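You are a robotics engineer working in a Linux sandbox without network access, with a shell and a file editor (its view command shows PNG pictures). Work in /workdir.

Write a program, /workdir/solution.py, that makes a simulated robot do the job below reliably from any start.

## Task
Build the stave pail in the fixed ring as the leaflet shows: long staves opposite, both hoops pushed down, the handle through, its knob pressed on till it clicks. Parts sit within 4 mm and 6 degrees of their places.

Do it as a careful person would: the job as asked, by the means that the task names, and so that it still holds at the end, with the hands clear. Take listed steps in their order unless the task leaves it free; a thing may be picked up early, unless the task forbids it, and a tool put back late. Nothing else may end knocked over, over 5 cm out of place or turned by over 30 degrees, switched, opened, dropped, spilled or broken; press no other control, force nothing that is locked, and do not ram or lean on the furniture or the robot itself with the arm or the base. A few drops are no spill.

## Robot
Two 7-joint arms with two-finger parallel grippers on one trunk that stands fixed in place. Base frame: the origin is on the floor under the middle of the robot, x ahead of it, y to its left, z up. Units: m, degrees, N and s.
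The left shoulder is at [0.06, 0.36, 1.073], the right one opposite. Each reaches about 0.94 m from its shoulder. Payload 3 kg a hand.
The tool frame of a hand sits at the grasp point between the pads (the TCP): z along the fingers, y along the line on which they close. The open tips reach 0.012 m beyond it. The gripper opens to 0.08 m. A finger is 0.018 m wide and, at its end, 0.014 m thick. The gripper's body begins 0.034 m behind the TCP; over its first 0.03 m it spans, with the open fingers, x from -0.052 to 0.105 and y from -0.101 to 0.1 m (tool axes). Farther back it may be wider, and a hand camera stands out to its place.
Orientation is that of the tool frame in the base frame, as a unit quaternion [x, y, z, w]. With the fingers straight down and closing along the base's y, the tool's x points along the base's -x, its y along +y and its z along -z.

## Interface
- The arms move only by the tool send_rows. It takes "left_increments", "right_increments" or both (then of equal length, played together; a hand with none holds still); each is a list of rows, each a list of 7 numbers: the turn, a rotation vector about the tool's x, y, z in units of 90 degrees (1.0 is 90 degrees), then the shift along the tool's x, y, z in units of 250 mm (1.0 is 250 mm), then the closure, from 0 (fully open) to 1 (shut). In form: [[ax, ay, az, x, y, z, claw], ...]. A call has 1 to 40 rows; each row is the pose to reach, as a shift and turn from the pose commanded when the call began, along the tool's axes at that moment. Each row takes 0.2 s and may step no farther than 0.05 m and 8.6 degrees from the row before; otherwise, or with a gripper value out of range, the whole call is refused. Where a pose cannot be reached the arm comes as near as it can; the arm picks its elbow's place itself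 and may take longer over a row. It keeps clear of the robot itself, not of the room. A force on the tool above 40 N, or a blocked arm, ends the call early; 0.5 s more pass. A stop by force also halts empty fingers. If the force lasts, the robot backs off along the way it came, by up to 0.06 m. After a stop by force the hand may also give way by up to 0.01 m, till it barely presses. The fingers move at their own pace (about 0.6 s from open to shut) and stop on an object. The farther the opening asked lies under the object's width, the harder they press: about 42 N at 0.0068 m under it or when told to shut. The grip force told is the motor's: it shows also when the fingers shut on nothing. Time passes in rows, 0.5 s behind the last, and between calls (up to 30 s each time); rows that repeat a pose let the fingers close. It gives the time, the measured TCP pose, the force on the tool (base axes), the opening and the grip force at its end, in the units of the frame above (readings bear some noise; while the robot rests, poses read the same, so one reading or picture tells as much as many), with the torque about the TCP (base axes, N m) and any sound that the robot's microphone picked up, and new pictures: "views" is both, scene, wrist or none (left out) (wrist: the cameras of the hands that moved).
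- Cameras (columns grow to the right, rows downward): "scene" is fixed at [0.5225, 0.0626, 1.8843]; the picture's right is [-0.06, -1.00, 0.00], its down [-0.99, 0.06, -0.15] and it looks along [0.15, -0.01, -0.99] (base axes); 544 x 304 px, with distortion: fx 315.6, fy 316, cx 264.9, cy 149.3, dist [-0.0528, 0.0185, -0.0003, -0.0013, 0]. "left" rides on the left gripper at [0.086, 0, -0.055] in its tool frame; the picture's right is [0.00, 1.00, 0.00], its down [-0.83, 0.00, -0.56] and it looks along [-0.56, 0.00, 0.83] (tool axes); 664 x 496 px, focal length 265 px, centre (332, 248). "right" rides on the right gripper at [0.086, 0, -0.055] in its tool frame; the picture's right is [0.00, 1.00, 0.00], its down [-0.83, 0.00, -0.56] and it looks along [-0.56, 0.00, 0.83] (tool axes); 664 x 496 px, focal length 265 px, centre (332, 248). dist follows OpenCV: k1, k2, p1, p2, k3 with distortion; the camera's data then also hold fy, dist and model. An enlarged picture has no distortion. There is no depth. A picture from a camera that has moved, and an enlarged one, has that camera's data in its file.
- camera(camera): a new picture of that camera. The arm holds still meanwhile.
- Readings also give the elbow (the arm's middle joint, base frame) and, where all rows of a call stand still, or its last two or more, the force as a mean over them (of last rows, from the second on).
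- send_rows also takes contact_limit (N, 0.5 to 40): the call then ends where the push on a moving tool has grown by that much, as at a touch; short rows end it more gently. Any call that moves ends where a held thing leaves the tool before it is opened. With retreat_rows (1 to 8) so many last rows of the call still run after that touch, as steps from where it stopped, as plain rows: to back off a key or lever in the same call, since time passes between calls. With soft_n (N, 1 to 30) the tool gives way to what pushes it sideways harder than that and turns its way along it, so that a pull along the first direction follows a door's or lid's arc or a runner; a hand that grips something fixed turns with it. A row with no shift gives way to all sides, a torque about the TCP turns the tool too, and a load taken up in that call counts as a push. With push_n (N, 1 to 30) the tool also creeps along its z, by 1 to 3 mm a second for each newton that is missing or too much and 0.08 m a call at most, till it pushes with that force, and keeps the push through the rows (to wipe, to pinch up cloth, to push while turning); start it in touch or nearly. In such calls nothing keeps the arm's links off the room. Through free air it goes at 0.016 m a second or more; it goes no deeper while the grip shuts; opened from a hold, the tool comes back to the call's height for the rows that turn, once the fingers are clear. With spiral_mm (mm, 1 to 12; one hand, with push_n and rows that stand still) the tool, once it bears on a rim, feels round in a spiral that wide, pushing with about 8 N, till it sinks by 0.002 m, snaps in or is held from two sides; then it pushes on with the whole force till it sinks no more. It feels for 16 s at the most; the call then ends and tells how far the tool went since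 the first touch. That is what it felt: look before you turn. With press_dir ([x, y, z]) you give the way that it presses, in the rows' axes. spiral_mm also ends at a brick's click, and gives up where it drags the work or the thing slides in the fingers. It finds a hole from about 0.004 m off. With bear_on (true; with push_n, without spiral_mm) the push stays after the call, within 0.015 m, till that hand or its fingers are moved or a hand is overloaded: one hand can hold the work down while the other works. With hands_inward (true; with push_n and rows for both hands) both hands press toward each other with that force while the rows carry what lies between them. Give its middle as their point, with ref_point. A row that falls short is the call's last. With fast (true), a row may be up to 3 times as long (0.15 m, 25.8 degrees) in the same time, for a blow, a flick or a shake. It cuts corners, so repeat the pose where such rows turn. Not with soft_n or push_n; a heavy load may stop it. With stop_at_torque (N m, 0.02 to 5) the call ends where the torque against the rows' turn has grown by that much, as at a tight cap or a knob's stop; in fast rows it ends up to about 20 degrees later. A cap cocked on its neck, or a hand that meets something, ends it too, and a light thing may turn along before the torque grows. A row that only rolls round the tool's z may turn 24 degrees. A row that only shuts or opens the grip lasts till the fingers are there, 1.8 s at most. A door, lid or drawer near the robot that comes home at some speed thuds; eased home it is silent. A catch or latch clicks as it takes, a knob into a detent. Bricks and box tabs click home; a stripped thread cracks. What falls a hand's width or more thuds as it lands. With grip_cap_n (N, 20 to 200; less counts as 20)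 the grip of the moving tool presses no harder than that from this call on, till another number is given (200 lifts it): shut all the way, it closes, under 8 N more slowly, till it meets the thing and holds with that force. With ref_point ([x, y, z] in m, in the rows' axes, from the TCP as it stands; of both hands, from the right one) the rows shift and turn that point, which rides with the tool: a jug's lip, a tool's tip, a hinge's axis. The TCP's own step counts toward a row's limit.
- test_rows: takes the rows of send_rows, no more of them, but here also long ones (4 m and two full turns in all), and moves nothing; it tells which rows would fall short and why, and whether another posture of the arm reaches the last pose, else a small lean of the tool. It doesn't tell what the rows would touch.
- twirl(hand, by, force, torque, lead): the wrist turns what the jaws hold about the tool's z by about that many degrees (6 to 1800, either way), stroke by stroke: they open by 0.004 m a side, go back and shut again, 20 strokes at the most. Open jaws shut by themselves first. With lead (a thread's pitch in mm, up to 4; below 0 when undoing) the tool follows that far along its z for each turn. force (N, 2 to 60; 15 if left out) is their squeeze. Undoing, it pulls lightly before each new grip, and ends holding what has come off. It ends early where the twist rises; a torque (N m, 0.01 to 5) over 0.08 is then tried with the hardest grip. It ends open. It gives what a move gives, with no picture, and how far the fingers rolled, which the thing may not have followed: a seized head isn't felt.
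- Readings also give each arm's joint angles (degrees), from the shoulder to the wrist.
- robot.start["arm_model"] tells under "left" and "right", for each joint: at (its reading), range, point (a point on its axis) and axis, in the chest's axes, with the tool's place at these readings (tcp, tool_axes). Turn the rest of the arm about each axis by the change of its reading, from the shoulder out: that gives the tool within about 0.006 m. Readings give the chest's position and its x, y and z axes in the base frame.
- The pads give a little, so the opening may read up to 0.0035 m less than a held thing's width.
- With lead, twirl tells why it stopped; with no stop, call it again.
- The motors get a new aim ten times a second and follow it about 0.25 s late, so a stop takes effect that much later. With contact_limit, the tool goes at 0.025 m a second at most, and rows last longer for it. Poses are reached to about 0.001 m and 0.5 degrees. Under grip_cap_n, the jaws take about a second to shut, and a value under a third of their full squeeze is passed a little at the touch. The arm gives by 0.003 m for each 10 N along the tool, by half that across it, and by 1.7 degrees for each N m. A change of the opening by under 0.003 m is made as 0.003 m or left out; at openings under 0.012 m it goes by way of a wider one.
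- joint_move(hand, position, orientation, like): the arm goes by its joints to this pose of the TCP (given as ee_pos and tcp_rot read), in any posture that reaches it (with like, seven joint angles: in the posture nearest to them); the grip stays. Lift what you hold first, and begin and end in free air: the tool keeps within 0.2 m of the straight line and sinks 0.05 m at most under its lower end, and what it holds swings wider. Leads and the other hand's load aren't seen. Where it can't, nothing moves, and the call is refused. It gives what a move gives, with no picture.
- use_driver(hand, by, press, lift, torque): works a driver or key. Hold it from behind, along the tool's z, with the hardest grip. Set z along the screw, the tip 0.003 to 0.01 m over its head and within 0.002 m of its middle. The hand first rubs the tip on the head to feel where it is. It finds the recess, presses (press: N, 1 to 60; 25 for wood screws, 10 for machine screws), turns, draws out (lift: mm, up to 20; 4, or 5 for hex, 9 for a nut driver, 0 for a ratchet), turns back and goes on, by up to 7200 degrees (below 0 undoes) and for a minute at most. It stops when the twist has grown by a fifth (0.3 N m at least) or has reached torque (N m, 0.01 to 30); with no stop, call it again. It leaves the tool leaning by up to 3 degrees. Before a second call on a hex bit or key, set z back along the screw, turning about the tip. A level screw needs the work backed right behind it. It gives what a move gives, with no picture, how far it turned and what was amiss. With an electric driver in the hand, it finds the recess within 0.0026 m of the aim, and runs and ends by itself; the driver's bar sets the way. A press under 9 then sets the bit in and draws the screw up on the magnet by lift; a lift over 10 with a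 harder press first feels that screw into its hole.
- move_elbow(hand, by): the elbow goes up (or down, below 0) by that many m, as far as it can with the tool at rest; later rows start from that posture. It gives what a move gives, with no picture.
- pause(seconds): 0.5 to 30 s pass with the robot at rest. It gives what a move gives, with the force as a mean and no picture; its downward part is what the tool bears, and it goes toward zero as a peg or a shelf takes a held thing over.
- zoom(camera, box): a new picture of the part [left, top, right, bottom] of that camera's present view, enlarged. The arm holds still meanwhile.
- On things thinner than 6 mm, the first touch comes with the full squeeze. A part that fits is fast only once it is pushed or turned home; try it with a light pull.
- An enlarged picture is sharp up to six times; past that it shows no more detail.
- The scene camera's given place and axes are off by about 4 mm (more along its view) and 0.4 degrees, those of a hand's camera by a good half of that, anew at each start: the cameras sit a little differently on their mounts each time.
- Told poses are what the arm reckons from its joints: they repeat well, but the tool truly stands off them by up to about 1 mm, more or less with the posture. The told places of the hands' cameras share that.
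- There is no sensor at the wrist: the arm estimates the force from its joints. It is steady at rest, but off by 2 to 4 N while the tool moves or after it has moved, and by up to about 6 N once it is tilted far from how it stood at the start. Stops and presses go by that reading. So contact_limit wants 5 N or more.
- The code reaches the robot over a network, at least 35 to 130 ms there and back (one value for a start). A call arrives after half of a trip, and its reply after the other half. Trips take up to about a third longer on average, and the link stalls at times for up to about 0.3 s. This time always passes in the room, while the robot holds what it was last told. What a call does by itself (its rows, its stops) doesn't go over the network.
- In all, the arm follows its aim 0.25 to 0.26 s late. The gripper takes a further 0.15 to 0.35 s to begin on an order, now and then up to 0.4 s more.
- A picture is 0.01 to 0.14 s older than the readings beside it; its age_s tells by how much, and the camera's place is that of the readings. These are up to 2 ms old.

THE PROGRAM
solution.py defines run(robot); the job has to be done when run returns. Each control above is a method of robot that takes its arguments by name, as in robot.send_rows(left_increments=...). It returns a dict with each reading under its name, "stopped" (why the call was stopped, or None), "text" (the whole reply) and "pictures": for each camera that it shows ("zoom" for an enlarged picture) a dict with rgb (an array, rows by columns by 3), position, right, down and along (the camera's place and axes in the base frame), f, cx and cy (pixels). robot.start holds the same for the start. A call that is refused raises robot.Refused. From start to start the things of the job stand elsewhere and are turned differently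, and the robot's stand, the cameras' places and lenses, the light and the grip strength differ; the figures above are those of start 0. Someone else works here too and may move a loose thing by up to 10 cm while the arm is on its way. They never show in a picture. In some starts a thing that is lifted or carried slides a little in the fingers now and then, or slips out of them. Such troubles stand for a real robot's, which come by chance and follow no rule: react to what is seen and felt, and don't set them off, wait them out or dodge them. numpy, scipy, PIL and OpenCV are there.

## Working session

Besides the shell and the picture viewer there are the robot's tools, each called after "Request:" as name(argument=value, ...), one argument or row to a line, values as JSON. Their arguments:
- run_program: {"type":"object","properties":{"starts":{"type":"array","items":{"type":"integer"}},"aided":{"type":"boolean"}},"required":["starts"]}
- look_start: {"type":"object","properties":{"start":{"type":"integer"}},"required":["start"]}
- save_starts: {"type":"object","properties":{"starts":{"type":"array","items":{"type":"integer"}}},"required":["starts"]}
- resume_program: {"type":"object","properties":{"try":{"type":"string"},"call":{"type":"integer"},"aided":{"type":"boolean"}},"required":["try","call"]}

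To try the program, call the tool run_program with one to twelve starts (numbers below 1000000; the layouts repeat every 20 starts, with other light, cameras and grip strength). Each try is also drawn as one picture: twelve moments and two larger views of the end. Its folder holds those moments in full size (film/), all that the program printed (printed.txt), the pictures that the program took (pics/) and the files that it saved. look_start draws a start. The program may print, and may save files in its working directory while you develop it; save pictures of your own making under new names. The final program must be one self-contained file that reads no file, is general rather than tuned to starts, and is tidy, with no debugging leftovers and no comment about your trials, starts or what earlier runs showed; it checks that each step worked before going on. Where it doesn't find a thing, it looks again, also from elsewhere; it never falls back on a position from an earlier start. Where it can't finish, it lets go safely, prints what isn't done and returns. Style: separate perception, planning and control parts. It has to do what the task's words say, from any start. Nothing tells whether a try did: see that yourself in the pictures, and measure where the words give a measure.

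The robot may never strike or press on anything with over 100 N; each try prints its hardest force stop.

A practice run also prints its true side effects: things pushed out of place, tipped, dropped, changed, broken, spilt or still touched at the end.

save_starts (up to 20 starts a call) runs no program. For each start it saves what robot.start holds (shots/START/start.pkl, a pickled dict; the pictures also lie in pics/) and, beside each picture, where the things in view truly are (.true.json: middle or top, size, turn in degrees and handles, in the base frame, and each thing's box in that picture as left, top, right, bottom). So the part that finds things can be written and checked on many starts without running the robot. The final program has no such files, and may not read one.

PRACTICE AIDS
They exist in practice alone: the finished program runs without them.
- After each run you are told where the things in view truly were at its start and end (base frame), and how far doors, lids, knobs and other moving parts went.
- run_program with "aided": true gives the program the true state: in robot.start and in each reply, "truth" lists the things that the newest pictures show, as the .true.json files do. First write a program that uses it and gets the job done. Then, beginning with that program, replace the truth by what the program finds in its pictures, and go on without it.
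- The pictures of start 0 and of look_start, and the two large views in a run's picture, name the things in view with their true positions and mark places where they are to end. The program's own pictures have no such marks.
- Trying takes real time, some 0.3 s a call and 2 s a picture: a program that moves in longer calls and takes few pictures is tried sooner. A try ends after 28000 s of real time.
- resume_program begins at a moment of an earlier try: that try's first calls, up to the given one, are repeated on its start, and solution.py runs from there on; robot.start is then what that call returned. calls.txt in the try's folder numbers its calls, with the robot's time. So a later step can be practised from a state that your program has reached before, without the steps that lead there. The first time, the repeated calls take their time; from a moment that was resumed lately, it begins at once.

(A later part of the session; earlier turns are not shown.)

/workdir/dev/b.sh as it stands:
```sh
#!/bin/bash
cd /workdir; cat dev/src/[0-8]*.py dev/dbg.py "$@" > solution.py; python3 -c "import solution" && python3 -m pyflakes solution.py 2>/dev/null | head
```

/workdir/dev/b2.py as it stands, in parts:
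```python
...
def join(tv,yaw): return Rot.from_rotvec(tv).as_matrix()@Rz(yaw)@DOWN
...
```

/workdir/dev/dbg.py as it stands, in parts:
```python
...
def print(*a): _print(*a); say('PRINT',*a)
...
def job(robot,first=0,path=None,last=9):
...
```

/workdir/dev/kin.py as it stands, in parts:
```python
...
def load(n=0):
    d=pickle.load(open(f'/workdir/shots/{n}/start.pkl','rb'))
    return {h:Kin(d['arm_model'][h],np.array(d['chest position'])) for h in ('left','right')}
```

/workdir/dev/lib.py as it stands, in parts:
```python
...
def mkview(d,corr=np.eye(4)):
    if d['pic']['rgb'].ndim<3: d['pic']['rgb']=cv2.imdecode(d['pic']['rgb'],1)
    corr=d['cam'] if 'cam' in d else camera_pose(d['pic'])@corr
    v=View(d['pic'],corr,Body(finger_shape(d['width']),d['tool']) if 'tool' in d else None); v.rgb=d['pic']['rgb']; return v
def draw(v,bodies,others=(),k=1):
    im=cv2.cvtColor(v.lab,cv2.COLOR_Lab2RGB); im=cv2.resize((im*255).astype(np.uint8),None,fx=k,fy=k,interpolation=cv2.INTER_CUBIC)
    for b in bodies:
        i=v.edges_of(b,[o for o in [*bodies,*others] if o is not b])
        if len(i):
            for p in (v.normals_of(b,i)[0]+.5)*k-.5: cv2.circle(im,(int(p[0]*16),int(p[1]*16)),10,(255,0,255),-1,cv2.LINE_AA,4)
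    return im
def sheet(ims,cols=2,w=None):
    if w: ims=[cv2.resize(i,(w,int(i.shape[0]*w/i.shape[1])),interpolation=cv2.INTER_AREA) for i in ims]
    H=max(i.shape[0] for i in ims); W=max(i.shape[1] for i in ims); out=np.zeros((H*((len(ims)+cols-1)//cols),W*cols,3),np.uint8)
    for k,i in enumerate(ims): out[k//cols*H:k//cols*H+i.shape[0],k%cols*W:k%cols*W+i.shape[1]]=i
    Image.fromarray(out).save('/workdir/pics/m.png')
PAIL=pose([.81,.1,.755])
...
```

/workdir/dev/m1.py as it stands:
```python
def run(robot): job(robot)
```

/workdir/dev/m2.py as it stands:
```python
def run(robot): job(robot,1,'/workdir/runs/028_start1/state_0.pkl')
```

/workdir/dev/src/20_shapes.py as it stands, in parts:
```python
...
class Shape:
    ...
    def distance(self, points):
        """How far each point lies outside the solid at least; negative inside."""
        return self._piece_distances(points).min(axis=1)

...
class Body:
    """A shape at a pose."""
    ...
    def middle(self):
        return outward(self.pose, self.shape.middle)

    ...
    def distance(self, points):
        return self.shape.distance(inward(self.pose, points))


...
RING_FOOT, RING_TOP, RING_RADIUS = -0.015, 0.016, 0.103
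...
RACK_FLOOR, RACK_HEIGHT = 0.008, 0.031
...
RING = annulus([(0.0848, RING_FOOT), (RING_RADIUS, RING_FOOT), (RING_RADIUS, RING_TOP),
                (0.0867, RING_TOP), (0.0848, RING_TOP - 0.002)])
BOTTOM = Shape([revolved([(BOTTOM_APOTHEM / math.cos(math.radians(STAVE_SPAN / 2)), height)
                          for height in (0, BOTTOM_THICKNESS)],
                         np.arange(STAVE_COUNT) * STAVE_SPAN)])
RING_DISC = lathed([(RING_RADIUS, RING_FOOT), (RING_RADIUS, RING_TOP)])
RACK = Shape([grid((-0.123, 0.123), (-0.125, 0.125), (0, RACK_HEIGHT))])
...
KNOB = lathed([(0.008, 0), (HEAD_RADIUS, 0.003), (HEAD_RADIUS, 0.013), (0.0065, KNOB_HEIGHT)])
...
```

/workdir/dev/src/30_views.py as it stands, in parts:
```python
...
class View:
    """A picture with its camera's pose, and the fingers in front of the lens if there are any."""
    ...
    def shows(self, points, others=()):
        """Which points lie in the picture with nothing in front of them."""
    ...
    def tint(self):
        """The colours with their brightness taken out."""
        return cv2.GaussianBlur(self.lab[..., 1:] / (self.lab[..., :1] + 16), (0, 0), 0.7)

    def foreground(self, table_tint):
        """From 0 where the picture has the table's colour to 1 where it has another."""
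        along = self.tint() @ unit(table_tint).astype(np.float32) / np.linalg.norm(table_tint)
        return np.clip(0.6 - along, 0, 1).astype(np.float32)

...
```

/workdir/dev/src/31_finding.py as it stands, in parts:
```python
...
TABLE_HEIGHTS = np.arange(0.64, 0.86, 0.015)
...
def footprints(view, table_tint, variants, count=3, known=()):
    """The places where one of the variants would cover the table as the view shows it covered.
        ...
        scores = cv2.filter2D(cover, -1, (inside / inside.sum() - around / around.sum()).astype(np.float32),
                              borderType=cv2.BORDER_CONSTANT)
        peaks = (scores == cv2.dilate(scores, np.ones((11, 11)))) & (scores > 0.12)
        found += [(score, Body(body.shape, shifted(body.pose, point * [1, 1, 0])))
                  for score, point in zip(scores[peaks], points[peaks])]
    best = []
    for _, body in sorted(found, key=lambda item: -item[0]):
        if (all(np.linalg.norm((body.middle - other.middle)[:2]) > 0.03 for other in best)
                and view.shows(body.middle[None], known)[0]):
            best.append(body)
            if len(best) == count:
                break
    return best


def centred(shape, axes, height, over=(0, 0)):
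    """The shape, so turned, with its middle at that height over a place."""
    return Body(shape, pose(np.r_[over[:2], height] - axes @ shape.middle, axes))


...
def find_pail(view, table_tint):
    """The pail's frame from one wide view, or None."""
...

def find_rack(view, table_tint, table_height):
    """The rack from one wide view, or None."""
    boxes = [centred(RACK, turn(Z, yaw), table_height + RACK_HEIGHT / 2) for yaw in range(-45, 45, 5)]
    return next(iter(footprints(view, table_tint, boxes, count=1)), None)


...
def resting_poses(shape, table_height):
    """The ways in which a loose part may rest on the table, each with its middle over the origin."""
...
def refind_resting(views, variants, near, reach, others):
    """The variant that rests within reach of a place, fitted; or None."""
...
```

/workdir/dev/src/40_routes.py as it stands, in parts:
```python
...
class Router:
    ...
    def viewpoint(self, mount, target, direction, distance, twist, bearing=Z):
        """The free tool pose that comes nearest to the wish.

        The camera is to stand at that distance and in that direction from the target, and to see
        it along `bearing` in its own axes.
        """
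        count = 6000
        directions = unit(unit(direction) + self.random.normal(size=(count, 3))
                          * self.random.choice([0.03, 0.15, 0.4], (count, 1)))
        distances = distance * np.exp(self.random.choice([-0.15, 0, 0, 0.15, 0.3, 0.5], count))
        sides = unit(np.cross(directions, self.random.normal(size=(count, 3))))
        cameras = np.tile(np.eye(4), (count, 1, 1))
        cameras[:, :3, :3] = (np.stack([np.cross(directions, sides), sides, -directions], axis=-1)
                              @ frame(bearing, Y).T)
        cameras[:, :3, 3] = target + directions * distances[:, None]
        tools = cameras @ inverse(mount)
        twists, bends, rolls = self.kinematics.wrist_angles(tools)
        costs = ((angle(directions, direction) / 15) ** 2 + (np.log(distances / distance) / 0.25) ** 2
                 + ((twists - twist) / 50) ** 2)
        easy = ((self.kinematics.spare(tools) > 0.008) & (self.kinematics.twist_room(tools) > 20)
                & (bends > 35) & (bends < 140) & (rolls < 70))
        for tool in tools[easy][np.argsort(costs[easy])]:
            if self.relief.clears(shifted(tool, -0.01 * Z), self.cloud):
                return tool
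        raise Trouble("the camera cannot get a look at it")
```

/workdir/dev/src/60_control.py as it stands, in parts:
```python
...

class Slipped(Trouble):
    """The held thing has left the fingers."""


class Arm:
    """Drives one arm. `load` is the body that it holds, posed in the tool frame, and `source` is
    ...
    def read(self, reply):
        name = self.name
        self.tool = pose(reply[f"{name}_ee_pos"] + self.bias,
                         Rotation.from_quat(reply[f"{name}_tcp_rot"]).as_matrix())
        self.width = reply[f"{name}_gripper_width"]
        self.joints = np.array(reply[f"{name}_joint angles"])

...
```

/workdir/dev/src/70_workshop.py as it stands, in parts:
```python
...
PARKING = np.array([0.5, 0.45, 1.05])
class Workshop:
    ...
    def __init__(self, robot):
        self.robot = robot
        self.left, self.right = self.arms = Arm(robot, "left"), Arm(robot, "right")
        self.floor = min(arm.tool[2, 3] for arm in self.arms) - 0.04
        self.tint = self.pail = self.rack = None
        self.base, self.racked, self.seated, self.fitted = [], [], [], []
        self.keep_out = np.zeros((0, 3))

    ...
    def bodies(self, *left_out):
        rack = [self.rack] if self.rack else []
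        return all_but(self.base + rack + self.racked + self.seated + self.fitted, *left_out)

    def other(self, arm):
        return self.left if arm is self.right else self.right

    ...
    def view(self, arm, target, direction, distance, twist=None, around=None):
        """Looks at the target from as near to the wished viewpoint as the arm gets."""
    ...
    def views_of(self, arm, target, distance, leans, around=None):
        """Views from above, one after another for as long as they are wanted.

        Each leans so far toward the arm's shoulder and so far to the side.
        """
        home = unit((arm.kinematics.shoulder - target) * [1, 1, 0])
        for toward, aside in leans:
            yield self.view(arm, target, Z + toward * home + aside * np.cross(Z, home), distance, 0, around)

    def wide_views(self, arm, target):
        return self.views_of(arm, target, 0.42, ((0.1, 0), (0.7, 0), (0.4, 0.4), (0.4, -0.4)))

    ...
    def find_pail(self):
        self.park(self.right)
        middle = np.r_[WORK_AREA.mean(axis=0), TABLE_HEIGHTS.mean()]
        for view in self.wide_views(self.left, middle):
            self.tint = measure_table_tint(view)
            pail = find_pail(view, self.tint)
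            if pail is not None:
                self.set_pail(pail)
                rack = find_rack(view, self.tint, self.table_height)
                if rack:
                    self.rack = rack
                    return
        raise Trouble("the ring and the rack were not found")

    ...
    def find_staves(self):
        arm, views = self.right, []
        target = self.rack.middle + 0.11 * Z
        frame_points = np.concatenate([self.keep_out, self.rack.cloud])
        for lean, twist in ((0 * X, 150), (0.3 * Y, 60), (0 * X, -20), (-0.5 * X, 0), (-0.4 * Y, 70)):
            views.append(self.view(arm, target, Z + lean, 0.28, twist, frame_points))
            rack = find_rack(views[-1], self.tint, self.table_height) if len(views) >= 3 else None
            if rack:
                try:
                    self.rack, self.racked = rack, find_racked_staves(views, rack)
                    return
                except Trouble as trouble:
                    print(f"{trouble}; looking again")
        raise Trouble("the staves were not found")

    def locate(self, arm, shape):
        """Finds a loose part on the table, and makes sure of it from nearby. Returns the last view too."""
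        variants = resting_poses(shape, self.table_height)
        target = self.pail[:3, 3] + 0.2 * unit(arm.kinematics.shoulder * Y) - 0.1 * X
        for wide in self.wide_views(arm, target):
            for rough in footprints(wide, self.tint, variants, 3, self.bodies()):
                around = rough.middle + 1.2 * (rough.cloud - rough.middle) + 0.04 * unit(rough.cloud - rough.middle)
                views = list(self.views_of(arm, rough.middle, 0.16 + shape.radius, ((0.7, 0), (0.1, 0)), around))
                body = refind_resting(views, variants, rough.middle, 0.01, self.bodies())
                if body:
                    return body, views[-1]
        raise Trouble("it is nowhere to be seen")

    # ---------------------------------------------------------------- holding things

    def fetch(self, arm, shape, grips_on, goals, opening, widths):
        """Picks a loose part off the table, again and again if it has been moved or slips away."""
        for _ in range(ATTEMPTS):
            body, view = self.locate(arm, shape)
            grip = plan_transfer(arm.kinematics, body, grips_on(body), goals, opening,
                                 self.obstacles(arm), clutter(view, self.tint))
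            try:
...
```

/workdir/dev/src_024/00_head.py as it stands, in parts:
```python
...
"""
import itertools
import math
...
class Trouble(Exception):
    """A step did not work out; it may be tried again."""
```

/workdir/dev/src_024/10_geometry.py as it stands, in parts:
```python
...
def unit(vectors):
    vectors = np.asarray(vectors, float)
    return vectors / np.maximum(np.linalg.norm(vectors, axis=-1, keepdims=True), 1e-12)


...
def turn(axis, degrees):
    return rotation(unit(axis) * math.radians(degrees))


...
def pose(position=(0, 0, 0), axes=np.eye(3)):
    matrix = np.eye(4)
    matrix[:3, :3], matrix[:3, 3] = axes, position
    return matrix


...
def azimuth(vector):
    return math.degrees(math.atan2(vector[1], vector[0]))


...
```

Request:
run_program(
  starts=[2,3,5,7,10,12],
  aided=true,
)

```text
start 2: the program ran to its end; ended at 248 s after 197 calls; force stops 0; side effects: none; picture: runs/047_start2/film.png
truly, at the start (base frame, m): long stave middle [0.854, -0.263, 0.843], turned -180.0 degrees; short stave middle [0.785, -0.18, 0.81], turned -180.0 degrees; short stave middle [0.785, -0.097, 0.81], turned -180.0 degrees; short stave middle [0.717, -0.263, 0.81], turned -180.0 degrees; short stave middle [0.717, -0.18, 0.81], turned -180.0 degrees; long stave middle [0.854, -0.097, 0.843], turned -180.0 degrees; short stave middle [0.717, -0.097, 0.81], turned -180.0 degrees; short stave middle [0.649, -0.263, 0.81], turned -180.0 degrees; short stave middle [0.649, -0.18, 0.81], turned -180.0 degrees; short stave middle [0.649, -0.097, 0.81], turned -180.0 degrees; broad hoop middle [0.882, 0.308, 0.749], turned -89.0 degrees; narrow hoop middle [0.685, 0.489, 0.746], turned -94.0 degrees; pail handle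 middle [0.644, 0.134, 0.758], turned 0.0 degrees; handle knob middle [0.639, -0.006, 0.75], turned -2.0 degrees; pail bottom middle [0.81, 0.1, 0.761], turned -90.0 degrees
truly, at the end (base frame, m): long stave middle [0.854, -0.263, 0.843], turned -180.0 degrees; short stave middle [0.785, -0.18, 0.81], turned -180.0 degrees; short stave middle [0.785, -0.097, 0.81], turned -180.0 degrees; short stave middle [0.717, -0.263, 0.81], turned -180.0 degrees; short stave middle [0.717, -0.18, 0.81], turned -180.0 degrees; long stave middle [0.854, -0.097, 0.843], turned -180.0 degrees; short stave middle [0.717, -0.097, 0.81], turned -180.0 degrees; short stave middle [0.649, -0.263, 0.81], turned -180.0 degrees; short stave middle [0.649, -0.18, 0.81], turned -180.0 degrees; short stave middle [0.649, -0.097, 0.81], turned -180.0 degrees; broad hoop middle [0.882, 0.308, 0.749], turned -89.0 degrees; narrow hoop middle [0.685, 0.489, 0.746], turned -94.0 degrees; pail handle middle [0.644, 0.134, 0.758], turned 0.0 degrees; handle knob middle [0.639, -0.006, 0.75], turned -2.0 degrees; pail bottom middle [0.81, 0.1, 0.761], turned -90.0 degrees
KNOB the camera cannot get a look at it
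real 204

start 3: the program ran to its end; ended at 183 s after 143 calls; force stops 0; side effects: none; picture: runs/047_start3/film.png
truly, at the start (base frame, m): long stave middle [0.854, -0.263, 0.843], turned -180.0 degrees; short stave middle [0.785, -0.18, 0.81], turned -180.0 degrees; short stave middle [0.785, -0.097, 0.81], turned -180.0 degrees; short stave middle [0.717, -0.263, 0.81], turned -180.0 degrees; short stave middle [0.717, -0.18, 0.81], turned -180.0 degrees; long stave middle [0.854, -0.097, 0.843], turned -180.0 degrees; short stave middle [0.717, -0.097, 0.81], turned -180.0 degrees; short stave middle [0.649, -0.263, 0.81], turned -180.0 degrees; short stave middle [0.649, -0.18, 0.81], turned -180.0 degrees; short stave middle [0.649, -0.097, 0.81], turned -180.0 degrees; broad hoop middle [0.876, 0.328, 0.749], turned -88.0 degrees; narrow hoop middle [0.692, 0.483, 0.746], turned -90.0 degrees; pail handle middle [0.644, 0.134, 0.758], turned 0.0 degrees; handle knob middle [0.693, -0.025, 0.75], turned -7.0 degrees; pail bottom middle [0.81, 0.1, 0.761], turned -90.0 degrees
truly, at the end (base frame, m): long stave middle [0.854, -0.263, 0.843], turned -180.0 degrees; short stave middle [0.785, -0.18, 0.81], turned -180.0 degrees; short stave middle [0.785, -0.097, 0.81], turned -180.0 degrees; short stave middle [0.717, -0.263, 0.81], turned -180.0 degrees; short stave middle [0.717, -0.18, 0.81], turned -180.0 degrees; long stave middle [0.854, -0.097, 0.843], turned -180.0 degrees; short stave middle [0.717, -0.097, 0.81], turned -180.0 degrees; short stave middle [0.649, -0.263, 0.81], turned -180.0 degrees; short stave middle [0.649, -0.18, 0.81], turned -180.0 degrees; short stave middle [0.649, -0.097, 0.81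], turned -180.0 degrees; broad hoop middle [0.876, 0.328, 0.749], turned -88.0 degrees; narrow hoop middle [0.692, 0.483, 0.746], turned -90.0 degrees; pail handle middle [0.644, 0.134, 0.758], turned 0.0 degrees; handle knob middle [0.693, -0.025, 0.75], turned -7.0 degrees; pail bottom middle [0.81, 0.1, 0.761], turned -90.0 degrees; leaflet middle [1.094, 0.224, 0.873], turned -91.0 degrees
KNOB the camera cannot get a look at it
real 150

start 5: the program ran to its end; ended at 213 s after 154 calls; force stops 0; side effects: none; picture: runs/047_start5/film.png
truly, at the start (base frame, m): long stave middle [0.854, -0.263, 0.843], turned -180.0 degrees; short stave middle [0.785, -0.18, 0.81], turned -180.0 degrees; short stave middle [0.785, -0.097, 0.81], turned -180.0 degrees; short stave middle [0.717, -0.263, 0.81], turned -180.0 degrees; short stave middle [0.717, -0.18, 0.81], turned -180.0 degrees; long stave middle [0.854, -0.097, 0.843], turned -180.0 degrees; short stave middle [0.717, -0.097, 0.81], turned -180.0 degrees; short stave middle [0.649, -0.263, 0.81], turned -180.0 degrees; short stave middle [0.649, -0.18, 0.81], turned -180.0 degrees; short stave middle [0.649, -0.097, 0.81], turned -180.0 degrees; broad hoop middle [0.925, 0.348, 0.749], turned -99.0 degrees; narrow hoop middle [0.708, 0.396, 0.746], turned -96.0 degrees; pail handle middle [0.644, 0.134, 0.758], turned 0.0 degrees; handle knob middle [0.603, 0.009, 0.75], turned 9.0 degrees; pail bottom middle [0.81, 0.1, 0.761], turned -90.0 degrees
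truly, at the end (base frame, m): long stave middle [0.854, -0.263, 0.843], turned -180.0 degrees; short stave middle [0.785, -0.18, 0.81], turned -180.0 degrees; short stave middle [0.785, -0.097, 0.81], turned -180.0 degrees; short stave middle [0.717, -0.263, 0.81], turned -180.0 degrees; short stave middle [0.717, -0.18, 0.81], turned -180.0 degrees; long stave middle [0.854, -0.097, 0.843], turned -180.0 degrees; short stave middle [0.717, -0.097, 0.81], turned -180.0 degrees; short stave middle [0.649, -0.263, 0.81], turned -180.0 degrees; short stave middle [0.649, -0.18, 0.81], turned -180.0 degrees; short stave middle [0.649, -0.097, 0.81], turned -180.0 degrees; broad hoop middle [0.925, 0.348, 0.749], turned -99.0 degrees; narrow hoop middle [0.708, 0.396, 0.746], turned -96.0 degrees; pail handle middle [0.644, 0.134, 0.758], turned 0.0 degrees; handle knob middle [0.603, 0.009, 0.75], turned 9.0 degrees; pail bottom middle [0.81, 0.1, 0.761], turned -90.0 degrees
real 175

start 7: the program ran to its end; ended at 240 s after 185 calls; force stops 0; side effects: none; picture: runs/047_start7/film.png
truly, at the start (base frame, m): long stave middle [0.854, -0.263, 0.843], turned -180.0 degrees; short stave middle [0.785, -0.18, 0.81], turned -180.0 degrees; short stave middle [0.785, -0.097, 0.81], turned -180.0 degrees; short stave middle [0.717, -0.263, 0.81], turned -180.0 degrees; short stave middle [0.717, -0.18, 0.81], turned -180.0 degrees; long stave middle [0.854, -0.097, 0.843], turned -180.0 degrees; short stave middle [0.717, -0.097, 0.81], turned -180.0 degrees; short stave middle [0.649, -0.263, 0.81], turned -180.0 degrees; short stave middle [0.649, -0.18, 0.81], turned -180.0 degrees; short stave middle [0.649, -0.097, 0.81],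 turned -180.0 degrees; broad hoop middle [0.895, 0.337, 0.749], turned -84.0 degrees; narrow hoop middle [0.693, 0.359, 0.746], turned -90.0 degrees; pail handle middle [0.644, 0.134, 0.758], turned 0.0 degrees; handle knob middle [0.63, 0.007, 0.75], turned 25.0 degrees; pail bottom middle [0.81, 0.1, 0.761], turned -90.0 degrees
truly, at the end (base frame, m): long stave middle [0.854, -0.263, 0.843], turned -180.0 degrees; short stave middle [0.785, -0.18, 0.81], turned -180.0 degrees; short stave middle [0.785, -0.097, 0.81], turned -180.0 degrees; short stave middle [0.717, -0.263, 0.81], turned -180.0 degrees; short stave middle [0.717, -0.18, 0.81], turned -180.0 degrees; long stave middle [0.854, -0.097, 0.843], turned -180.0 degrees; short stave middle [0.717, -0.097, 0.81], turned -180.0 degrees; short stave middle [0.649, -0.263, 0.81], turned -180.0 degrees; short stave middle [0.649, -0.18, 0.81], turned -180.0 degrees; short stave middle [0.649, -0.097, 0.81], turned -180.0 degrees; broad hoop middle [0.895, 0.337, 0.749], turned -84.0 degrees; narrow hoop middle [0.693, 0.359, 0.746], turned -90.0 degrees; pail handle middle [0.644, 0.134, 0.758], turned 0.0 degrees; handle knob middle [0.63, 0.007, 0.75], turned 25.0 degrees; pail bottom middle [0.81, 0.1, 0.761], turned -90.0 degrees
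KNOB the camera cannot get a look at it
real 195

start 10: the program crashed; ended at 0 s after 0 calls; force stops 0; side effects: none; picture: runs/047_start10/film.png
truly, at the start (base frame, m): long stave middle [0.854, -0.263, 0.843], turned -180.0 degrees; short stave middle [0.785, -0.18, 0.81], turned -180.0 degrees; short stave middle [0.785, -0.097, 0.81], turned -180.0 degrees; short stave middle [0.717, -0.263, 0.81], turned -180.0 degrees; short stave middle [0.717, -0.18, 0.81], turned -180.0 degrees; long stave middle [0.854, -0.097, 0.843], turned -180.0 degrees; short stave middle [0.717, -0.097, 0.81], turned -180.0 degrees; short stave middle [0.649, -0.263, 0.81], turned -180.0 degrees; short stave middle [0.649, -0.18, 0.81], turned -180.0 degrees; short stave middle [0.649, -0.097, 0.81], turned -180.0 degrees; broad hoop middle [0.883, 0.32, 0.749], turned -90.0 degrees; narrow hoop middle [0.686, 0.448, 0.746], turned -84.0 degrees; pail handle middle [0.644, 0.134, 0.758], turned 0.0 degrees; handle knob middle [0.641, -0.015, 0.75], turned -2.0 degrees; pail bottom middle [0.81, 0.1, 0.761], turned -90.0 degrees
truly, at the end (base frame, m): long stave middle [0.854, -0.263, 0.843], turned -180.0 degrees; short stave middle [0.785, -0.18, 0.81], turned -180.0 degrees; short stave middle [0.785, -0.097, 0.81], turned -180.0 degrees; short stave middle [0.717, -0.263, 0.81], turned -180.0 degrees; short stave middle [0.717, -0.18, 0.81], turned -180.0 degrees; long stave middle [0.854, -0.097, 0.843], turned -180.0 degrees; short stave middle [0.717, -0.097, 0.81], turned -180.0 degrees; short stave middle [0.649, -0.263, 0.81], turned -180.0 degrees; short stave middle [0.649, -0.18, 0.81], turned -180.0 degrees; short stave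 middle [0.649, -0.097, 0.81], turned -180.0 degrees; broad hoop middle [0.883, 0.32, 0.749], turned -90.0 degrees; narrow hoop middle [0.686, 0.448, 0.746], turned -84.0 degrees; pail handle middle [0.644, 0.134, 0.758], turned 0.0 degrees; handle knob middle [0.641, -0.015, 0.75], turned -2.0 degrees; pail bottom middle [0.81, 0.1, 0.761], turned -90.0 degrees
real 2
Traceback (most recent call last):
  File "solution.py", line 2408, in run
    shop.survey(); OFF[:]=np.array([.81,.1,.755])-shop.pail[:3,3]; say('survey',shop.pail[:3,3]*1e3,shop.right.bias*1e3); save(shop,'0')
    ~~~~~~~~~~~^^
  File "solution.py", line 1655, in survey
    self.find_pail()
    ~~~~~~~~~~~~~~^^
  File "solution.py", line 1664, in find_pail
    self.park(self.right)
    ~~~~~~~~~^^^^^^^^^^^^
  File "solution.py", line 1628, in park
    self.travel(arm, goal)
    ~~~~~~~~~~~^^^^^^^^^^^
  File "solution.py", line 1600, in travel
    arm.follow(self.router(arm).route(arm.tool, arm.twist, goal))
               ~~~~~~~~~~~~~~~~~~~~~~^^^^^^^^^^^^^^^^^^^^^^^^^^^
  File "solution.py", line 1044, in route
    corners = [ends[0], *self._corners(*ends), ends[1]]
                         ~~~~~~~~~~~~~^^^^^^^
  File "solution.py", line 1039, in _corners
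    raise Trouble("there is no free way for the hand")
<run_path>.Trouble: there is no free way for the hand

start 12: the program ran to its end; ended at 201 s after 152 calls; force stops 0; side effects: none; picture: runs/047_start12/film.png
truly, at the start (base frame, m): long stave middle [0.854, -0.263, 0.843], turned -180.0 degrees; short stave middle [0.785, -0.18, 0.81], turned -180.0 degrees; short stave middle [0.785, -0.097, 0.81], turned -180.0 degrees; short stave middle [0.717, -0.263, 0.81], turned -180.0 degrees; short stave middle [0.717, -0.18, 0.81], turned -180.0 degrees; long stave middle [0.854, -0.097, 0.843], turned -180.0 degrees; short stave middle [0.717, -0.097, 0.81], turned -180.0 degrees; short stave middle [0.649, -0.263, 0.81], turned -180.0 degrees; short stave middle [0.649, -0.18, 0.81], turned -180.0 degrees; short stave middle [0.649, -0.097, 0.81], turned -180.0 degrees; broad hoop middle [0.895, 0.377, 0.749], turned -80.0 degrees; narrow hoop middle [0.683, 0.435, 0.746], turned -88.0 degrees; pail handle middle [0.644, 0.134, 0.758], turned 0.0 degrees; handle knob middle [0.636, 0.015, 0.75], turned 14.0 degrees; pail bottom middle [0.81, 0.1, 0.761], turned -90.0 degrees
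truly, at the end (base frame, m): long stave middle [0.854, -0.263, 0.843], turned -180.0 degrees; short stave middle [0.785, -0.18, 0.81], turned -180.0 degrees; short stave middle [0.785, -0.097, 0.81], turned -180.0 degrees; short stave middle [0.717, -0.263, 0.81], turned -180.0 degrees; short stave middle [0.717, -0.18, 0.81], turned -180.0 degrees; long stave middle [0.854, -0.097, 0.843], turned -180.0 degrees; short stave middle [0.717, -0.097, 0.81], turned -180.0 degrees; short stave middle [0.649, -0.263, 0.81], turned -180.0 degrees; short stave middle [0.649, -0.18, 0.81], turned -180.0 degrees; short stave middle [0.649, -0.097, 0.81], turned -180.0 degrees; broad hoop middle [0.895, 0.377, 0.749], turned -80.0 degrees; narrow hoop middle [0.683, 0.435, 0.746], turned -88.0 degrees; pail handle middle [0.644, 0.134, 0.758], turned 0.0 degrees; handle knob middle [0.636, 0.015, 0.75], turned 14.0 degrees; pail bottom middle [0.81, 0.1, 0.761], turned -90.0 degrees
real 166
```

```bash
cd /workdir; for n in 2 3 5 7 12; do echo "--- $n"; cut -c1-230 runs/047_start$n/dbg.txt; done; python3 - <<'E'
import pickle,glob,numpy as np
for n in range(20):
    S=pickle.load(open(f'/workdir/shots/{n}/start.pkl','rb')); print(n,np.round(S['left_ee_pos'],2),np.round(S['right_ee_pos'],2),np.round(S['chest position'],3),round(S['left_joint angles'][6]),round(S['right_joint angles'][6]))
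E
```

```text
--- 2
[9] footprints RING_DISC [(812, 102, 775), (776, 102, 835), (732, -89, 865)]
[9] footprints RACK [(752, -169, 765)]
[90] footprints RACK [(752, -179, 756)]
[90] rack [ 752.  -180.   756.7] 650,-263:0.84 650,-180:0.85 718,-180:0.79 650,-97:0.81 718,-263:0.78 718,-97:0.85 785,-97:0.67 785,-180:0.67 855,-262:0.67 855,-97:0.71
[90] survey [811.4 100.3 756.2] [2.2 0.7 1.9]
[90] STATE 0
[90] == KNOB
[95] footprints KNOB [(648, 186, 752), (658, 414, 752), (648, 76, 752)]
[103] resting NONE
[113] resting NONE
[123] resting NONE
[128] footprints KNOB [(550, 426, 752), (552, 206, 752), (960, 284, 752)]
[138] resting NONE
[148] resting NONE
[148] PRINT KNOB the camera cannot get a look at it
[152] == BROAD_HOOP
[157] footprints BROAD_HOOP [(886, 308, 750), (684, 482, 750)]
[167] resting BROAD_HOOP [884.2 308.8 748.7] sup 0.82 vs truth [ 0.8  0.4 -1.5] tilt 0/0.5
[167] == NARROW_HOOP
[172] footprints NARROW_HOOP [(688, 490, 747), (896, 302, 747)]
[182] resting NARROW_HOOP [687.3 489.9 745.8] sup 0.87 vs truth [ 0.9  0.6 -1.4] tilt 0/0.4
[182] == HANDLE
[187] footprints HANDLE [(646, 132, 750), (718, -49, 759), (778, -49, 759)]
[197] resting HANDLE [645.4 134.8 759.1] sup 0.66 vs truth [-0.   0.5 -0.1] tilt 90/90.3
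--- 3
[8] footprints RING_DISC [(804, 98, 775), (774, 102, 835), (734, -89, 865)]
[8] footprints RACK [(748, -175, 757)]
[89] footprints RACK [(750, -181, 755)]
[89] rack [ 750.  -182.   755.2] 648,-263:0.87 648,-180:0.89 716,-180:0.87 648,-97:0.86 716,-263:0.83 716,-97:0.90 784,-180:0.72 784,-97:0.71 854,-263:0.74 854,-97:0.73
[89] survey [809.8  99.9 754.7] [1.  1.1 0.3]
[89] STATE 0
[89] == KNOB
[94] footprints KNOB [(1090, 20, 750), (646, 184, 750), (646, 76, 750)]
[94] PRINT KNOB the camera cannot get a look at it
[98] == BROAD_HOOP
[103] footprints BROAD_HOOP [(878, 328, 748), (692, 474, 748)]
[113] resting BROAD_HOOP [877.2 328.  747.3] sup 0.87 vs truth [ 1.4  0.1 -1.4] tilt 0/0.3
[113] == NARROW_HOOP
[118] footprints NARROW_HOOP [(694, 484, 745), (888, 324, 745)]
[128] resting NARROW_HOOP [692.7 483.4 744.8] sup 0.87 vs truth [ 0.9  0.5 -0.9] tilt 0/0.6
[128] == HANDLE
[133] footprints HANDLE [(644, 132, 748), (716, -49, 757), (776, -49, 757)]
[143] resting HANDLE [643.8 134.2 757.8] sup 0.67 vs truth [0.  0.3 0.1] tilt 90/89.9
--- 5
[9] footprints RING_DISC [(810, 102, 775), (776, 104, 835), (730, -89, 865)]
[9] footprints RACK [(750, -171, 763)]
[92] footprints RACK [(750, -177, 755)]
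[92] rack [ 750.  -178.   755.9] 649,-263:0.81 716,-180:0.85 649,-180:0.84 717,-263:0.81 717,-97:0.82 649,-97:0.83 784,-97:0.66 784,-179:0.69 854,-262:0.70 854,-97:0.71
[92] survey [810.4 100.6 755.4] [0.7 1.8 0.8]
[92] STATE 0
[92] == KNOB
[97] footprints KNOB [(604, 10, 750), (644, 222, 750), (646, 76, 751)]
[107] resting KNOB [603.4   9.7 751.8] sup 0.69 vs truth [0.  0.1 1.4] tilt 0/0.8
[111] == BROAD_HOOP
[116] footprints BROAD_HOOP [(928, 350, 749), (716, 396, 749)]
[124] resting BROAD_HOOP [925.8 348.8 748.7] sup 0.89 vs truth [ 0.4  0.1 -0.7] tilt 0/0.3
[124] == NARROW_HOOP
[129] footprints NARROW_HOOP [(708, 398, 746), (928, 342, 746)]
[139] resting NARROW_HOOP [708.7 397.  745.7] sup 0.88 vs truth [ 0.3  0.3 -0.8] tilt 0/0.4
[139] == HANDLE
[144] footprints HANDLE [(644, 132, 749), (716, -47, 758), (776, -47, 758)]
[154] resting HANDLE [644.6 134.8 758.5] sup 0.71 vs truth [0.2 0.1 0. ] tilt 90/90.1
--- 7
[9] footprints RING_DISC [(808, 100, 775), (774, 110, 835), (726, -87, 865)]
[9] footprints RACK [(750, -175, 760)]
[92] footprints RACK [(748, -179, 755)]
[92] rack [ 748.  -180.   755.8] 647,-181:0.88 647,-264:0.85 647,-98:0.83 715,-264:0.84 715,-181:0.86 715,-98:0.86 783,-98:0.66 783,-181:0.74 853,-99:0.68 853,-264:0.72
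[92] survey [809.4  99.1 755.3] [-1.8 -1.6  1.4]
[92] STATE 0
[92] == KNOB
[97] footprints KNOB [(644, 74, 751), (646, 184, 751), (644, 220, 750)]
[107] resting NONE
[117] resting NONE
[126] resting NONE
[131] footprints KNOB [(742, 404, 751), (628, 6, 750), (648, 224, 751)]
[136] PRINT KNOB the camera cannot get a look at it
[140] == BROAD_HOOP
[145] footprints BROAD_HOOP [(898, 336, 749), (692, 350, 749)]
[155] resting BROAD_HOOP [895.4 335.7 748.3] sup 0.84 vs truth [ 1.1 -0.4 -0.9] tilt 0/0.2
[155] == NARROW_HOOP
[160] footprints NARROW_HOOP [(692, 358, 746), (908, 330, 746)]
[170] resting NARROW_HOOP [692.8 358.3 745.6] sup 0.87 vs truth [ 0.4  0.2 -0.6] tilt 0/0.4
[170] == HANDLE
[175] footprints HANDLE [(644, 134, 758), (714, -51, 758), (776, -51, 758)]
[185] resting HANDLE [643.6 133.7 758.4] sup 0.72 vs truth [0.2 0.7 0.1] tilt 90/90.4
--- 12
[9] footprints RING_DISC [(810, 98, 775), (776, 114, 835), (730, -89, 865)]
[9] footprints RACK [(754, -175, 758)]
[91] footprints RACK [(750, -177, 755)]
[91] rack [ 750.  -178.   755.1] 716,-180:0.82 648,-262:0.80 716,-262:0.83 648,-180:0.77 716,-97:0.79 649,-97:0.76 784,-180:0.66 784,-97:0.64 854,-262:0.71 854,-97:0.69
[91] survey [810.4 100.2 754.6] [0.5 1.7 0.6]
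[91] STATE 0
[91] == KNOB
[96] footprints KNOB [(636, 16, 749), (644, 222, 750), (646, 76, 750)]
[106] resting KNOB [636.   15.9 751.3] sup 0.72 vs truth [-0.4  0.6  1.6] tilt 0/0.9
[110] == BROAD_HOOP
[115] footprints BROAD_HOOP [(898, 378, 748), (682, 428, 748)]
[125] resting BROAD_HOOP [896.5 377.3 747.6] sup 0.93 vs truth [ 1.1  0.  -1. ] tilt 0/0.1
[125] == NARROW_HOOP
[130] footprints NARROW_HOOP [(684, 436, 745), (900, 372, 745)]
[137] resting NARROW_HOOP [683.5 435.5 745.2] sup 0.92 vs truth [ 0.1  0.2 -0.5] tilt 0/0.2
[137] == HANDLE
[142] footprints HANDLE [(644, 134, 748), (642, 104, 748), (714, -47, 757)]
[152] resting HANDLE [644.6 135.  758. ] sup 0.74 vs truth [0.2 0.7 0.4] tilt 90/90.4
0 [0.65 0.23 1.08] [ 0.58 -0.26  1.  ] [0.    0.    1.073] 14 11
1 [0.62 0.23 1.03] [ 0.54 -0.23  1.07] [0.    0.    1.073] 13 14
2 [0.57 0.22 1.07] [ 0.6  -0.32  1.08] [-0.    -0.     1.073] 15 4
3 [0.62 0.13 1.04] [ 0.56 -0.33  1.01] [-0.    -0.     1.073] 23 3
4 [0.66 0.13 1.03] [ 0.54 -0.29  1.1 ] [-0.    -0.     1.073] 22 8
5 [0.54 0.13 1.03] [ 0.61 -0.3   1.02] [-0.     0.     1.073] 26 7
6 [0.61 0.13 1.01] [ 0.53 -0.23  1.07] [-0.     0.     1.073] 24 14
7 [0.64 0.26 1.07] [ 0.52 -0.24  1.02] [-0.     0.     1.073] 10 14
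8 [0.54 0.13 1.02] [ 0.57 -0.3   1.02] [-0.     0.     1.073] 26 7
9 [0.61 0.22 1.05] [ 0.49 -0.32  1.  ] [ 0.    -0.     1.073] 15 4
10 [0.63 0.25 1.09] [ 0.48 -0.25  1.09] [-0.     0.     1.073] 12 13
11 [0.66 0.17 1.07] [ 0.54 -0.25  1.  ] [0.    0.    1.073] 18 13
12 [0.55 0.12 1.  ] [ 0.52 -0.25  1.05] [0.    0.    1.073] 26 12
13 [0.55 0.21 1.07] [ 0.52 -0.23  1.05] [ 0.    -0.     1.073] 17 14
14 [0.65 0.25 1.03] [ 0.55 -0.29  1.09] [ 0.    -0.     1.073] 11 7
15 [0.48 0.19 1.01] [ 0.57 -0.33  1.08] [0.    0.    1.073] 20 3
16 [0.5  0.15 1.01] [ 0.51 -0.22  1.08] [-0.    -0.     1.073] 25 16
17 [0.55 0.16 1.03] [ 0.61 -0.29  1.07] [-0.    -0.     1.073] 22 7
18 [0.64 0.26 1.  ] [ 0.52 -0.26  1.06] [-0.    -0.     1.073] 10 11
19 [0.59 0.17 1.05] [ 0.52 -0.26  1.1 ] [0.    0.    1.073] 20 11
```

```bash
cd /workdir; cat > dev/t1.py <<'E'
exec(open('/workdir/dev/lib.py').read())
ims=[]
for n in (2,3,7):
    L=pickle.load(open(f'runs/047_start{n}/log.pkl','rb'))
    e=[e for e in L if e['fn']=='fp' and e['args'][1]=='KNOB'][0]
    v=mkview(e['views'][0]); ims.append(draw(v,[Body(KNOB,p) for _,p in e['out']])); 
    ims.append(cv2.cvtColor((v.foreground(e['args'][0])*255).astype(np.uint8),cv2.COLOR_GRAY2RGB))
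sheet(ims[::2]+ims[1::2],3)
E
rm -f pics/m.png; python3 dev/t1.py
```

```text
(no output)
```

View /workdir/pics/m.png

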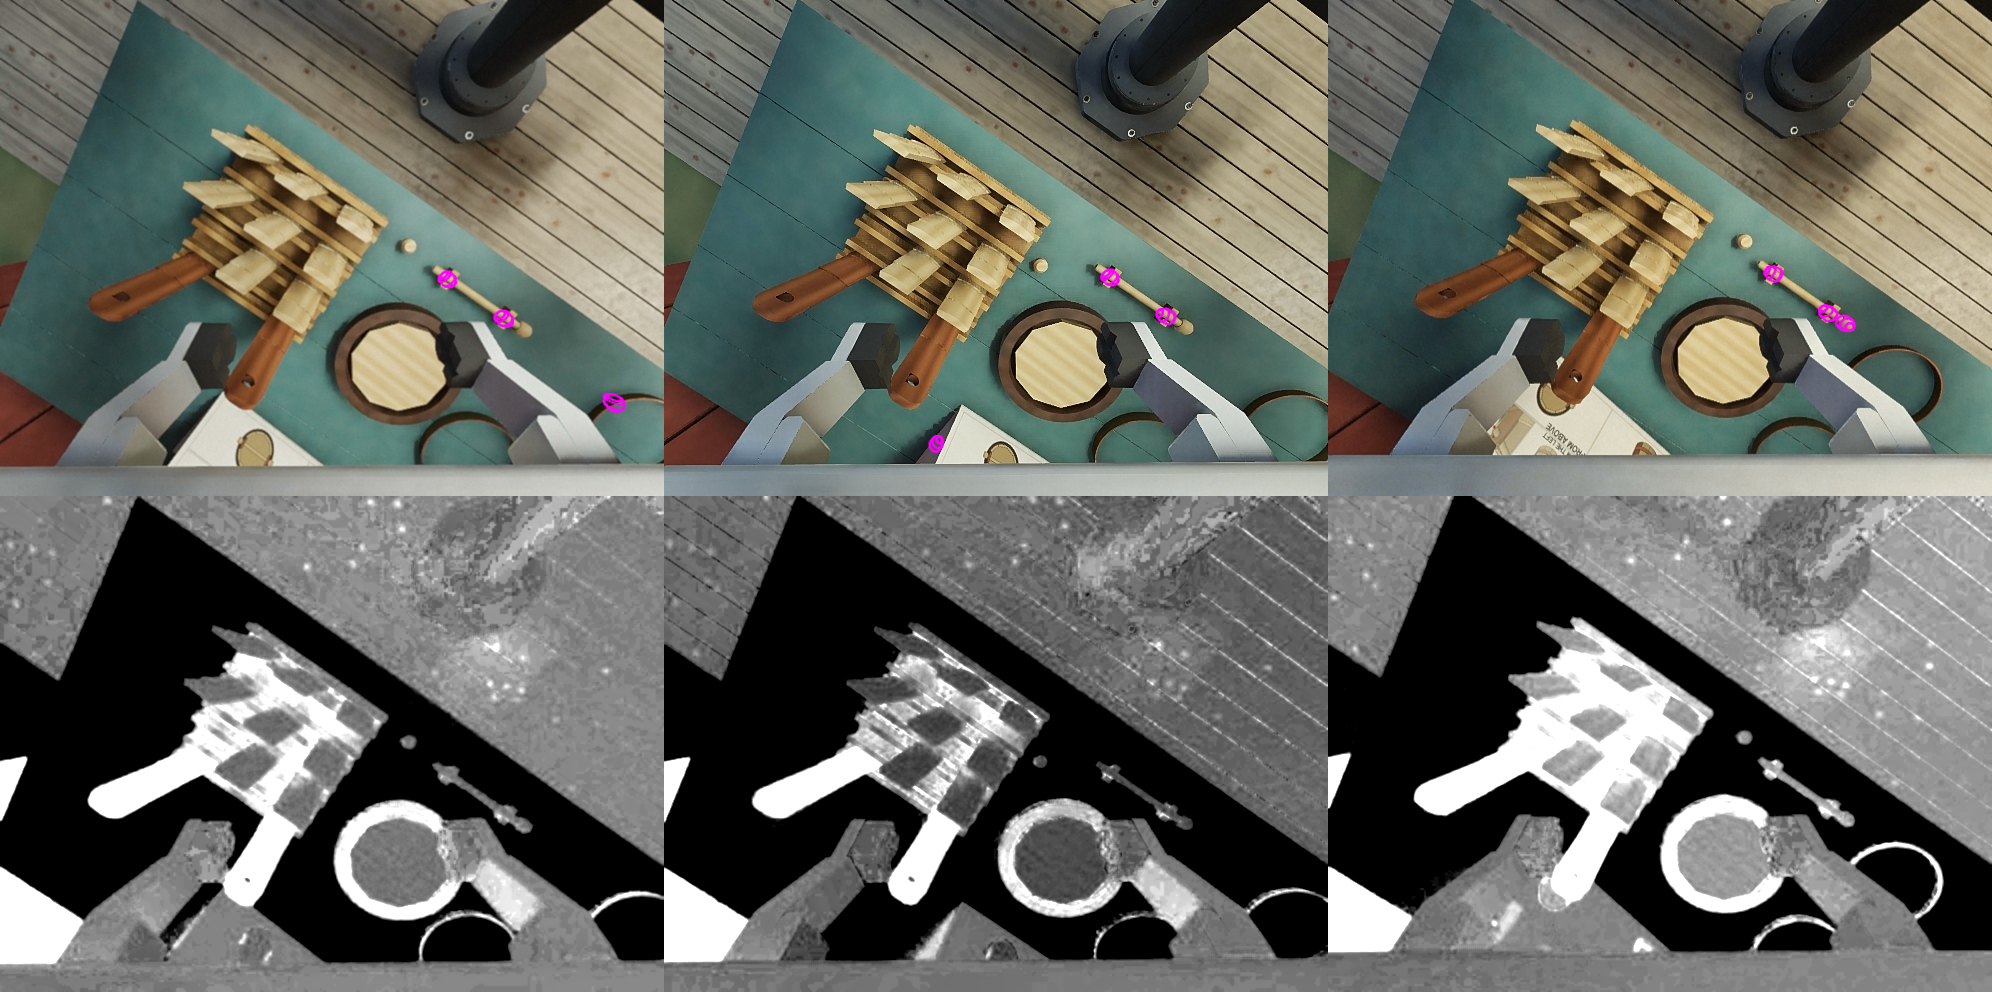

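```bash
cd /workdir; cat > dev/t1.py <<'E'
exec(open('/workdir/dev/lib.py').read())
Ls={n:pickle.load(open(f'runs/047_start{n}/log.pkl','rb')) for n in (2,3,5,7,12)}
for a,b in ((.65,.3),(.7,.2)):
    def fg(self,t):
        along=self.tint()@unit(t).astype(np.float32)/np.linalg.norm(t); return np.clip((a-along)/b,0,1).astype(np.float32)
    View.foreground=fg; print('==',a,b); ims=[]
    for n,L in Ls.items():
        o=[]
        for e in L:
            if e['fn']!='fp': continue
            v=mkview(e['views'][0]); tint,name,known=e['args']; sh=globals()[name]
            if name=='RING_DISC': var=[centred(RING_DISC,np.eye(3),h-RING_FOOT) for h in TABLE_HEIGHTS]
            elif name=='RACK': var=[centred(RACK,turn(Z,y),.74+RACK_HEIGHT/2) for y in range(-45,45,5)]
            else: var=resting_poses(sh,.74)
            r=footprints(v,tint,var,2,[Body(globals()[k],p) for k,p in known])
            o.append(name[:4]+' '+' '.join('%.0f,%.0f'%tuple(x.middle[:2]*1e3) for x in r))
            if name=='NARROW_HOOP': ims.append(cv2.cvtColor((v.foreground(tint)*255).astype(np.uint8),cv2.COLOR_GRAY2RGB))
        print(n,' | '.join(o))
sheet(ims,3,500)
E
rm -f pics/m.png; python3 dev/t1.py
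```

```text
== 0.65 0.3
2 RING 812,102 776,104 | RACK 826,94 808,118 | RACK 750,-180 800,118 | KNOB 640,-4 644,222 | KNOB 642,-4 650,228 | BROA 886,308 684,482 | NARR 688,492 882,304 | HAND 646,136 644,70
3 RING 804,98 774,104 | RACK 800,90 746,-178 | RACK 748,-182 790,104 | KNOB 694,-26 644,220 | BROA 878,328 688,476 | NARR 694,484 888,320 | HAND 644,134 714,-50
5 RING 810,102 776,106 | RACK 810,94 834,114 | RACK 748,-178 802,120 | KNOB 602,10 644,224 | BROA 928,350 714,392 | NARR 708,398 926,356 | HAND 644,134 714,-48
7 RING 808,100 774,110 | RACK 806,92 830,110 | RACK 746,-182 824,122 | KNOB 628,6 644,220 | KNOB 628,6 648,226 | BROA 898,336 694,350 | NARR 692,358 898,342 | HAND 644,134 640,88
12 RING 810,98 778,104 | RACK 808,92 826,118 | RACK 800,120 746,-178 | KNOB 636,16 644,224 | BROA 898,378 680,428 | NARR 684,436 894,384 | HAND 644,136 642,92
== 0.7 0.2
2 RING 804,104 784,130 | RACK 826,94 812,122 | RACK 800,118 750,-180 | KNOB 640,-6 644,224 | KNOB 642,-6 650,228 | BROA 886,308 682,484 | NARR 688,492 882,304 | HAND 646,134 644,76
3 RING 804,98 774,104 | RACK 800,90 820,118 | RACK 748,-182 792,100 | KNOB 694,-26 644,220 | BROA 878,328 702,482 | NARR 694,484 880,336 | HAND 644,134 1002,346
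5 RING 810,102 776,108 | RACK 810,94 834,114 | RACK 748,-178 802,120 | KNOB 604,10 644,224 | BROA 928,350 712,390 | NARR 708,398 926,354 | HAND 644,134 714,-46
7 RING 808,100 774,110 | RACK 808,92 834,112 | RACK 746,-182 824,122 | KNOB 628,6 644,222 | KNOB 628,6 650,228 | BROA 898,336 694,350 | NARR 692,358 898,342 | HAND 644,134 640,88
12 RING 810,98 778,104 | RACK 810,92 826,118 | RACK 802,118 826,100 | KNOB 636,16 644,224 | BROA 898,378 678,428 | NARR 682,436 894,382 | HAND 644,136 642,92
```

```bash
cd /workdir; python3 - <<'E'
p='dev/src/30_views.py'; s=open(p).read()
s=s.replace("return np.clip(0.6 - along, 0, 1).astype(np.float32)","return np.clip((0.65 - along) / 0.3, 0, 1).astype(np.float32)"); open(p,'w').write(s)
p='dev/src/31_finding.py'; s=open(p).read()
s=s.replace('''                and view.shows(body.middle[None], known)[0]):''','''                and all(body.distance(other.cloud).min() > -0.004 for other in known)
                and view.shows(body.middle[None], known)[0]):''')
s=s.replace('''def find_rack(view, table_tint, table_height):
    """The rack from one wide view, or None."""
    boxes = [centred(RACK, turn(Z, yaw), table_height + RACK_HEIGHT / 2) for yaw in range(-45, 45, 5)]
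    return next(iter(footprints(view, table_tint, boxes, count=1)), None)''','''def find_rack(view, table_tint, pail):
    """The rack from one wide view, or None."""
    height = pail[2, 3] + RING_FOOT + RACK_HEIGHT / 2
    boxes = [centred(RACK, turn(Z, yaw), height) for yaw in range(-45, 45, 5)]
    return next(iter(footprints(view, table_tint, boxes, 1, [Body(RING, pail), Body(BOTTOM, pail)])), None)''')
open(p,'w').write(s)
p='dev/src/70_workshop.py'; s=open(p).read()
s=s.replace("find_rack(view, self.tint, self.table_height)","find_rack(view, self.tint, pail)").replace("find_rack(views[-1], self.tint, self.table_height)","find_rack(views[-1], self.tint, self.pail)")
s=s.replace("self.floor = min(arm.tool[2, 3] for arm in self.arms) - 0.04","self.floor = min(PARKING[2], *(arm.tool[2, 3] for arm in self.arms)) - 0.04")
old=s[s.index("    def locate(self, arm, shape):"):s.index("    # ---------------------------------------------------------------- holding things")]
new='''    def locate(self, arm, shape):
        """Finds a loose part on the table, and makes sure of it from nearby. Returns the last view too."""
        variants = resting_poses(shape, self.table_height)
        target = self.pail[:3, 3] + 0.2 * unit(arm.kinematics.shoulder * Y) - 0.1 * X
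        for wide in self.wide_views(arm, target):
            for rough in footprints(wide, self.tint, variants, 3, self.bodies()):
                around = rough.cloud + 0.2 * (rough.cloud - rough.middle) + 0.04 * unit(rough.cloud - rough.middle)
                views = list(self.views_of(arm, rough.middle, 0.16 + shape.radius, ((0.7, 0), (0.1, 0)), around))
                body = views and refind_resting(views, variants, rough.middle, 0.01, self.bodies())
                if body:
                    return body, views[-1]
        raise Trouble("it is nowhere to be seen")

'''
s=s.replace(old,new)
s=s.replace('''        Each leans so far toward the arm's shoulder and so far to the side.
        """''','''        Each leans so far toward the arm's shoulder and so far to the side. Those that the arm
        has no way to are left out.
        """''')
s=s.replace('''            yield self.view(arm, target, Z + toward * home + aside * np.cross(Z, home), distance, 0, around)
''','''            with contextlib.suppress(NoWay):
                yield self.view(arm, target, Z + toward * home + aside * np.cross(Z, home), distance, 0, around)
''')
open(p,'w').write(s)
p='dev/src/00_head.py'; s=open(p).read()
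s=s.replace("import itertools","import contextlib\nimport itertools").replace('''it may be tried again."""
''','''it may be tried again."""


class NoWay(Trouble):
    """The hand cannot get there."""


class Slipped(Trouble):
    """The held thing has left the fingers."""
'''); open(p,'w').write(s)
p='dev/src/60_control.py'; s=open(p).read()
s=s.replace('''class Slipped(Trouble):
    """The held thing has left the fingers."""


''',''); open(p,'w').write(s)
p='dev/src/40_routes.py'; s=open(p).read()
s=s.replace('Trouble("there is no free way','NoWay("there is no free way').replace('Trouble("the camera cannot get','NoWay("the camera cannot get'); open(p,'w').write(s)
E
cat > dev/t1.py <<'E'
exec(open('/workdir/dev/lib.py').read())
for n in (2,3,5,7,12):
    L=pickle.load(open(f'runs/047_start{n}/log.pkl','rb')); o=[]
    for e in L:
        if e['fn']!='fp': continue
        v=mkview(e['views'][0]); tint,name,known=e['args']; sh=globals()[name]
        if name=='RACK': t=time.time(); r=find_rack(v,tint,PAIL); o.append('%s %.0f %.1fs'%(r.middle*1e3,azimuth(r.pose[:3,0]),time.time()-t))
        if name=='RING_DISC': o.append(str(find_pail(v,tint)[:3,3]*1e3))
    print(n,' | '.join(o))
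E
python3 dev/t1.py
```

```text
2 [810.38 103.11 765.26] | [ 748.  -174.   755.5] 0 0.2s | [ 750.  -180.   755.5] 0 0.2s
3 [806.24  97.76 757.28] | [ 746.  -178.   755.5] 0 0.2s | [ 748.  -182.   755.5] 0 0.2s
5 [810.74 101.41 762.44] | [ 748.  -174.   755.5] 0 0.2s | [ 748.  -178.   755.5] 0 0.2s
7 [809.52  99.78 759.96] | [ 746.  -176.   755.5] 0 0.2s | [ 746.  -182.   755.5] 0 0.2s
12 [812.73  98.57 757.62] | [ 752.  -176.   755.5] 0 0.2s | [ 746.  -178.   755.5] 0 0.2s
```

```bash
cd /workdir; cat > dev/r.sh <<'E'
#!/bin/bash
# r.sh run step [last]: build a resume from state_<step-1>
cd /workdir; p=/workdir/runs/$1/state_$(($2-1)).pkl
echo "def run(robot): job(robot,$2,'$p',${3:-9})" > dev/m2.py; dev/b.sh dev/m2.py
python3 -c "import pickle;print('call',pickle.load(open('$p','rb'))['call'])"
E
chmod +x dev/r.sh; dev/b.sh dev/m1.py
```

```text
(no output)
```

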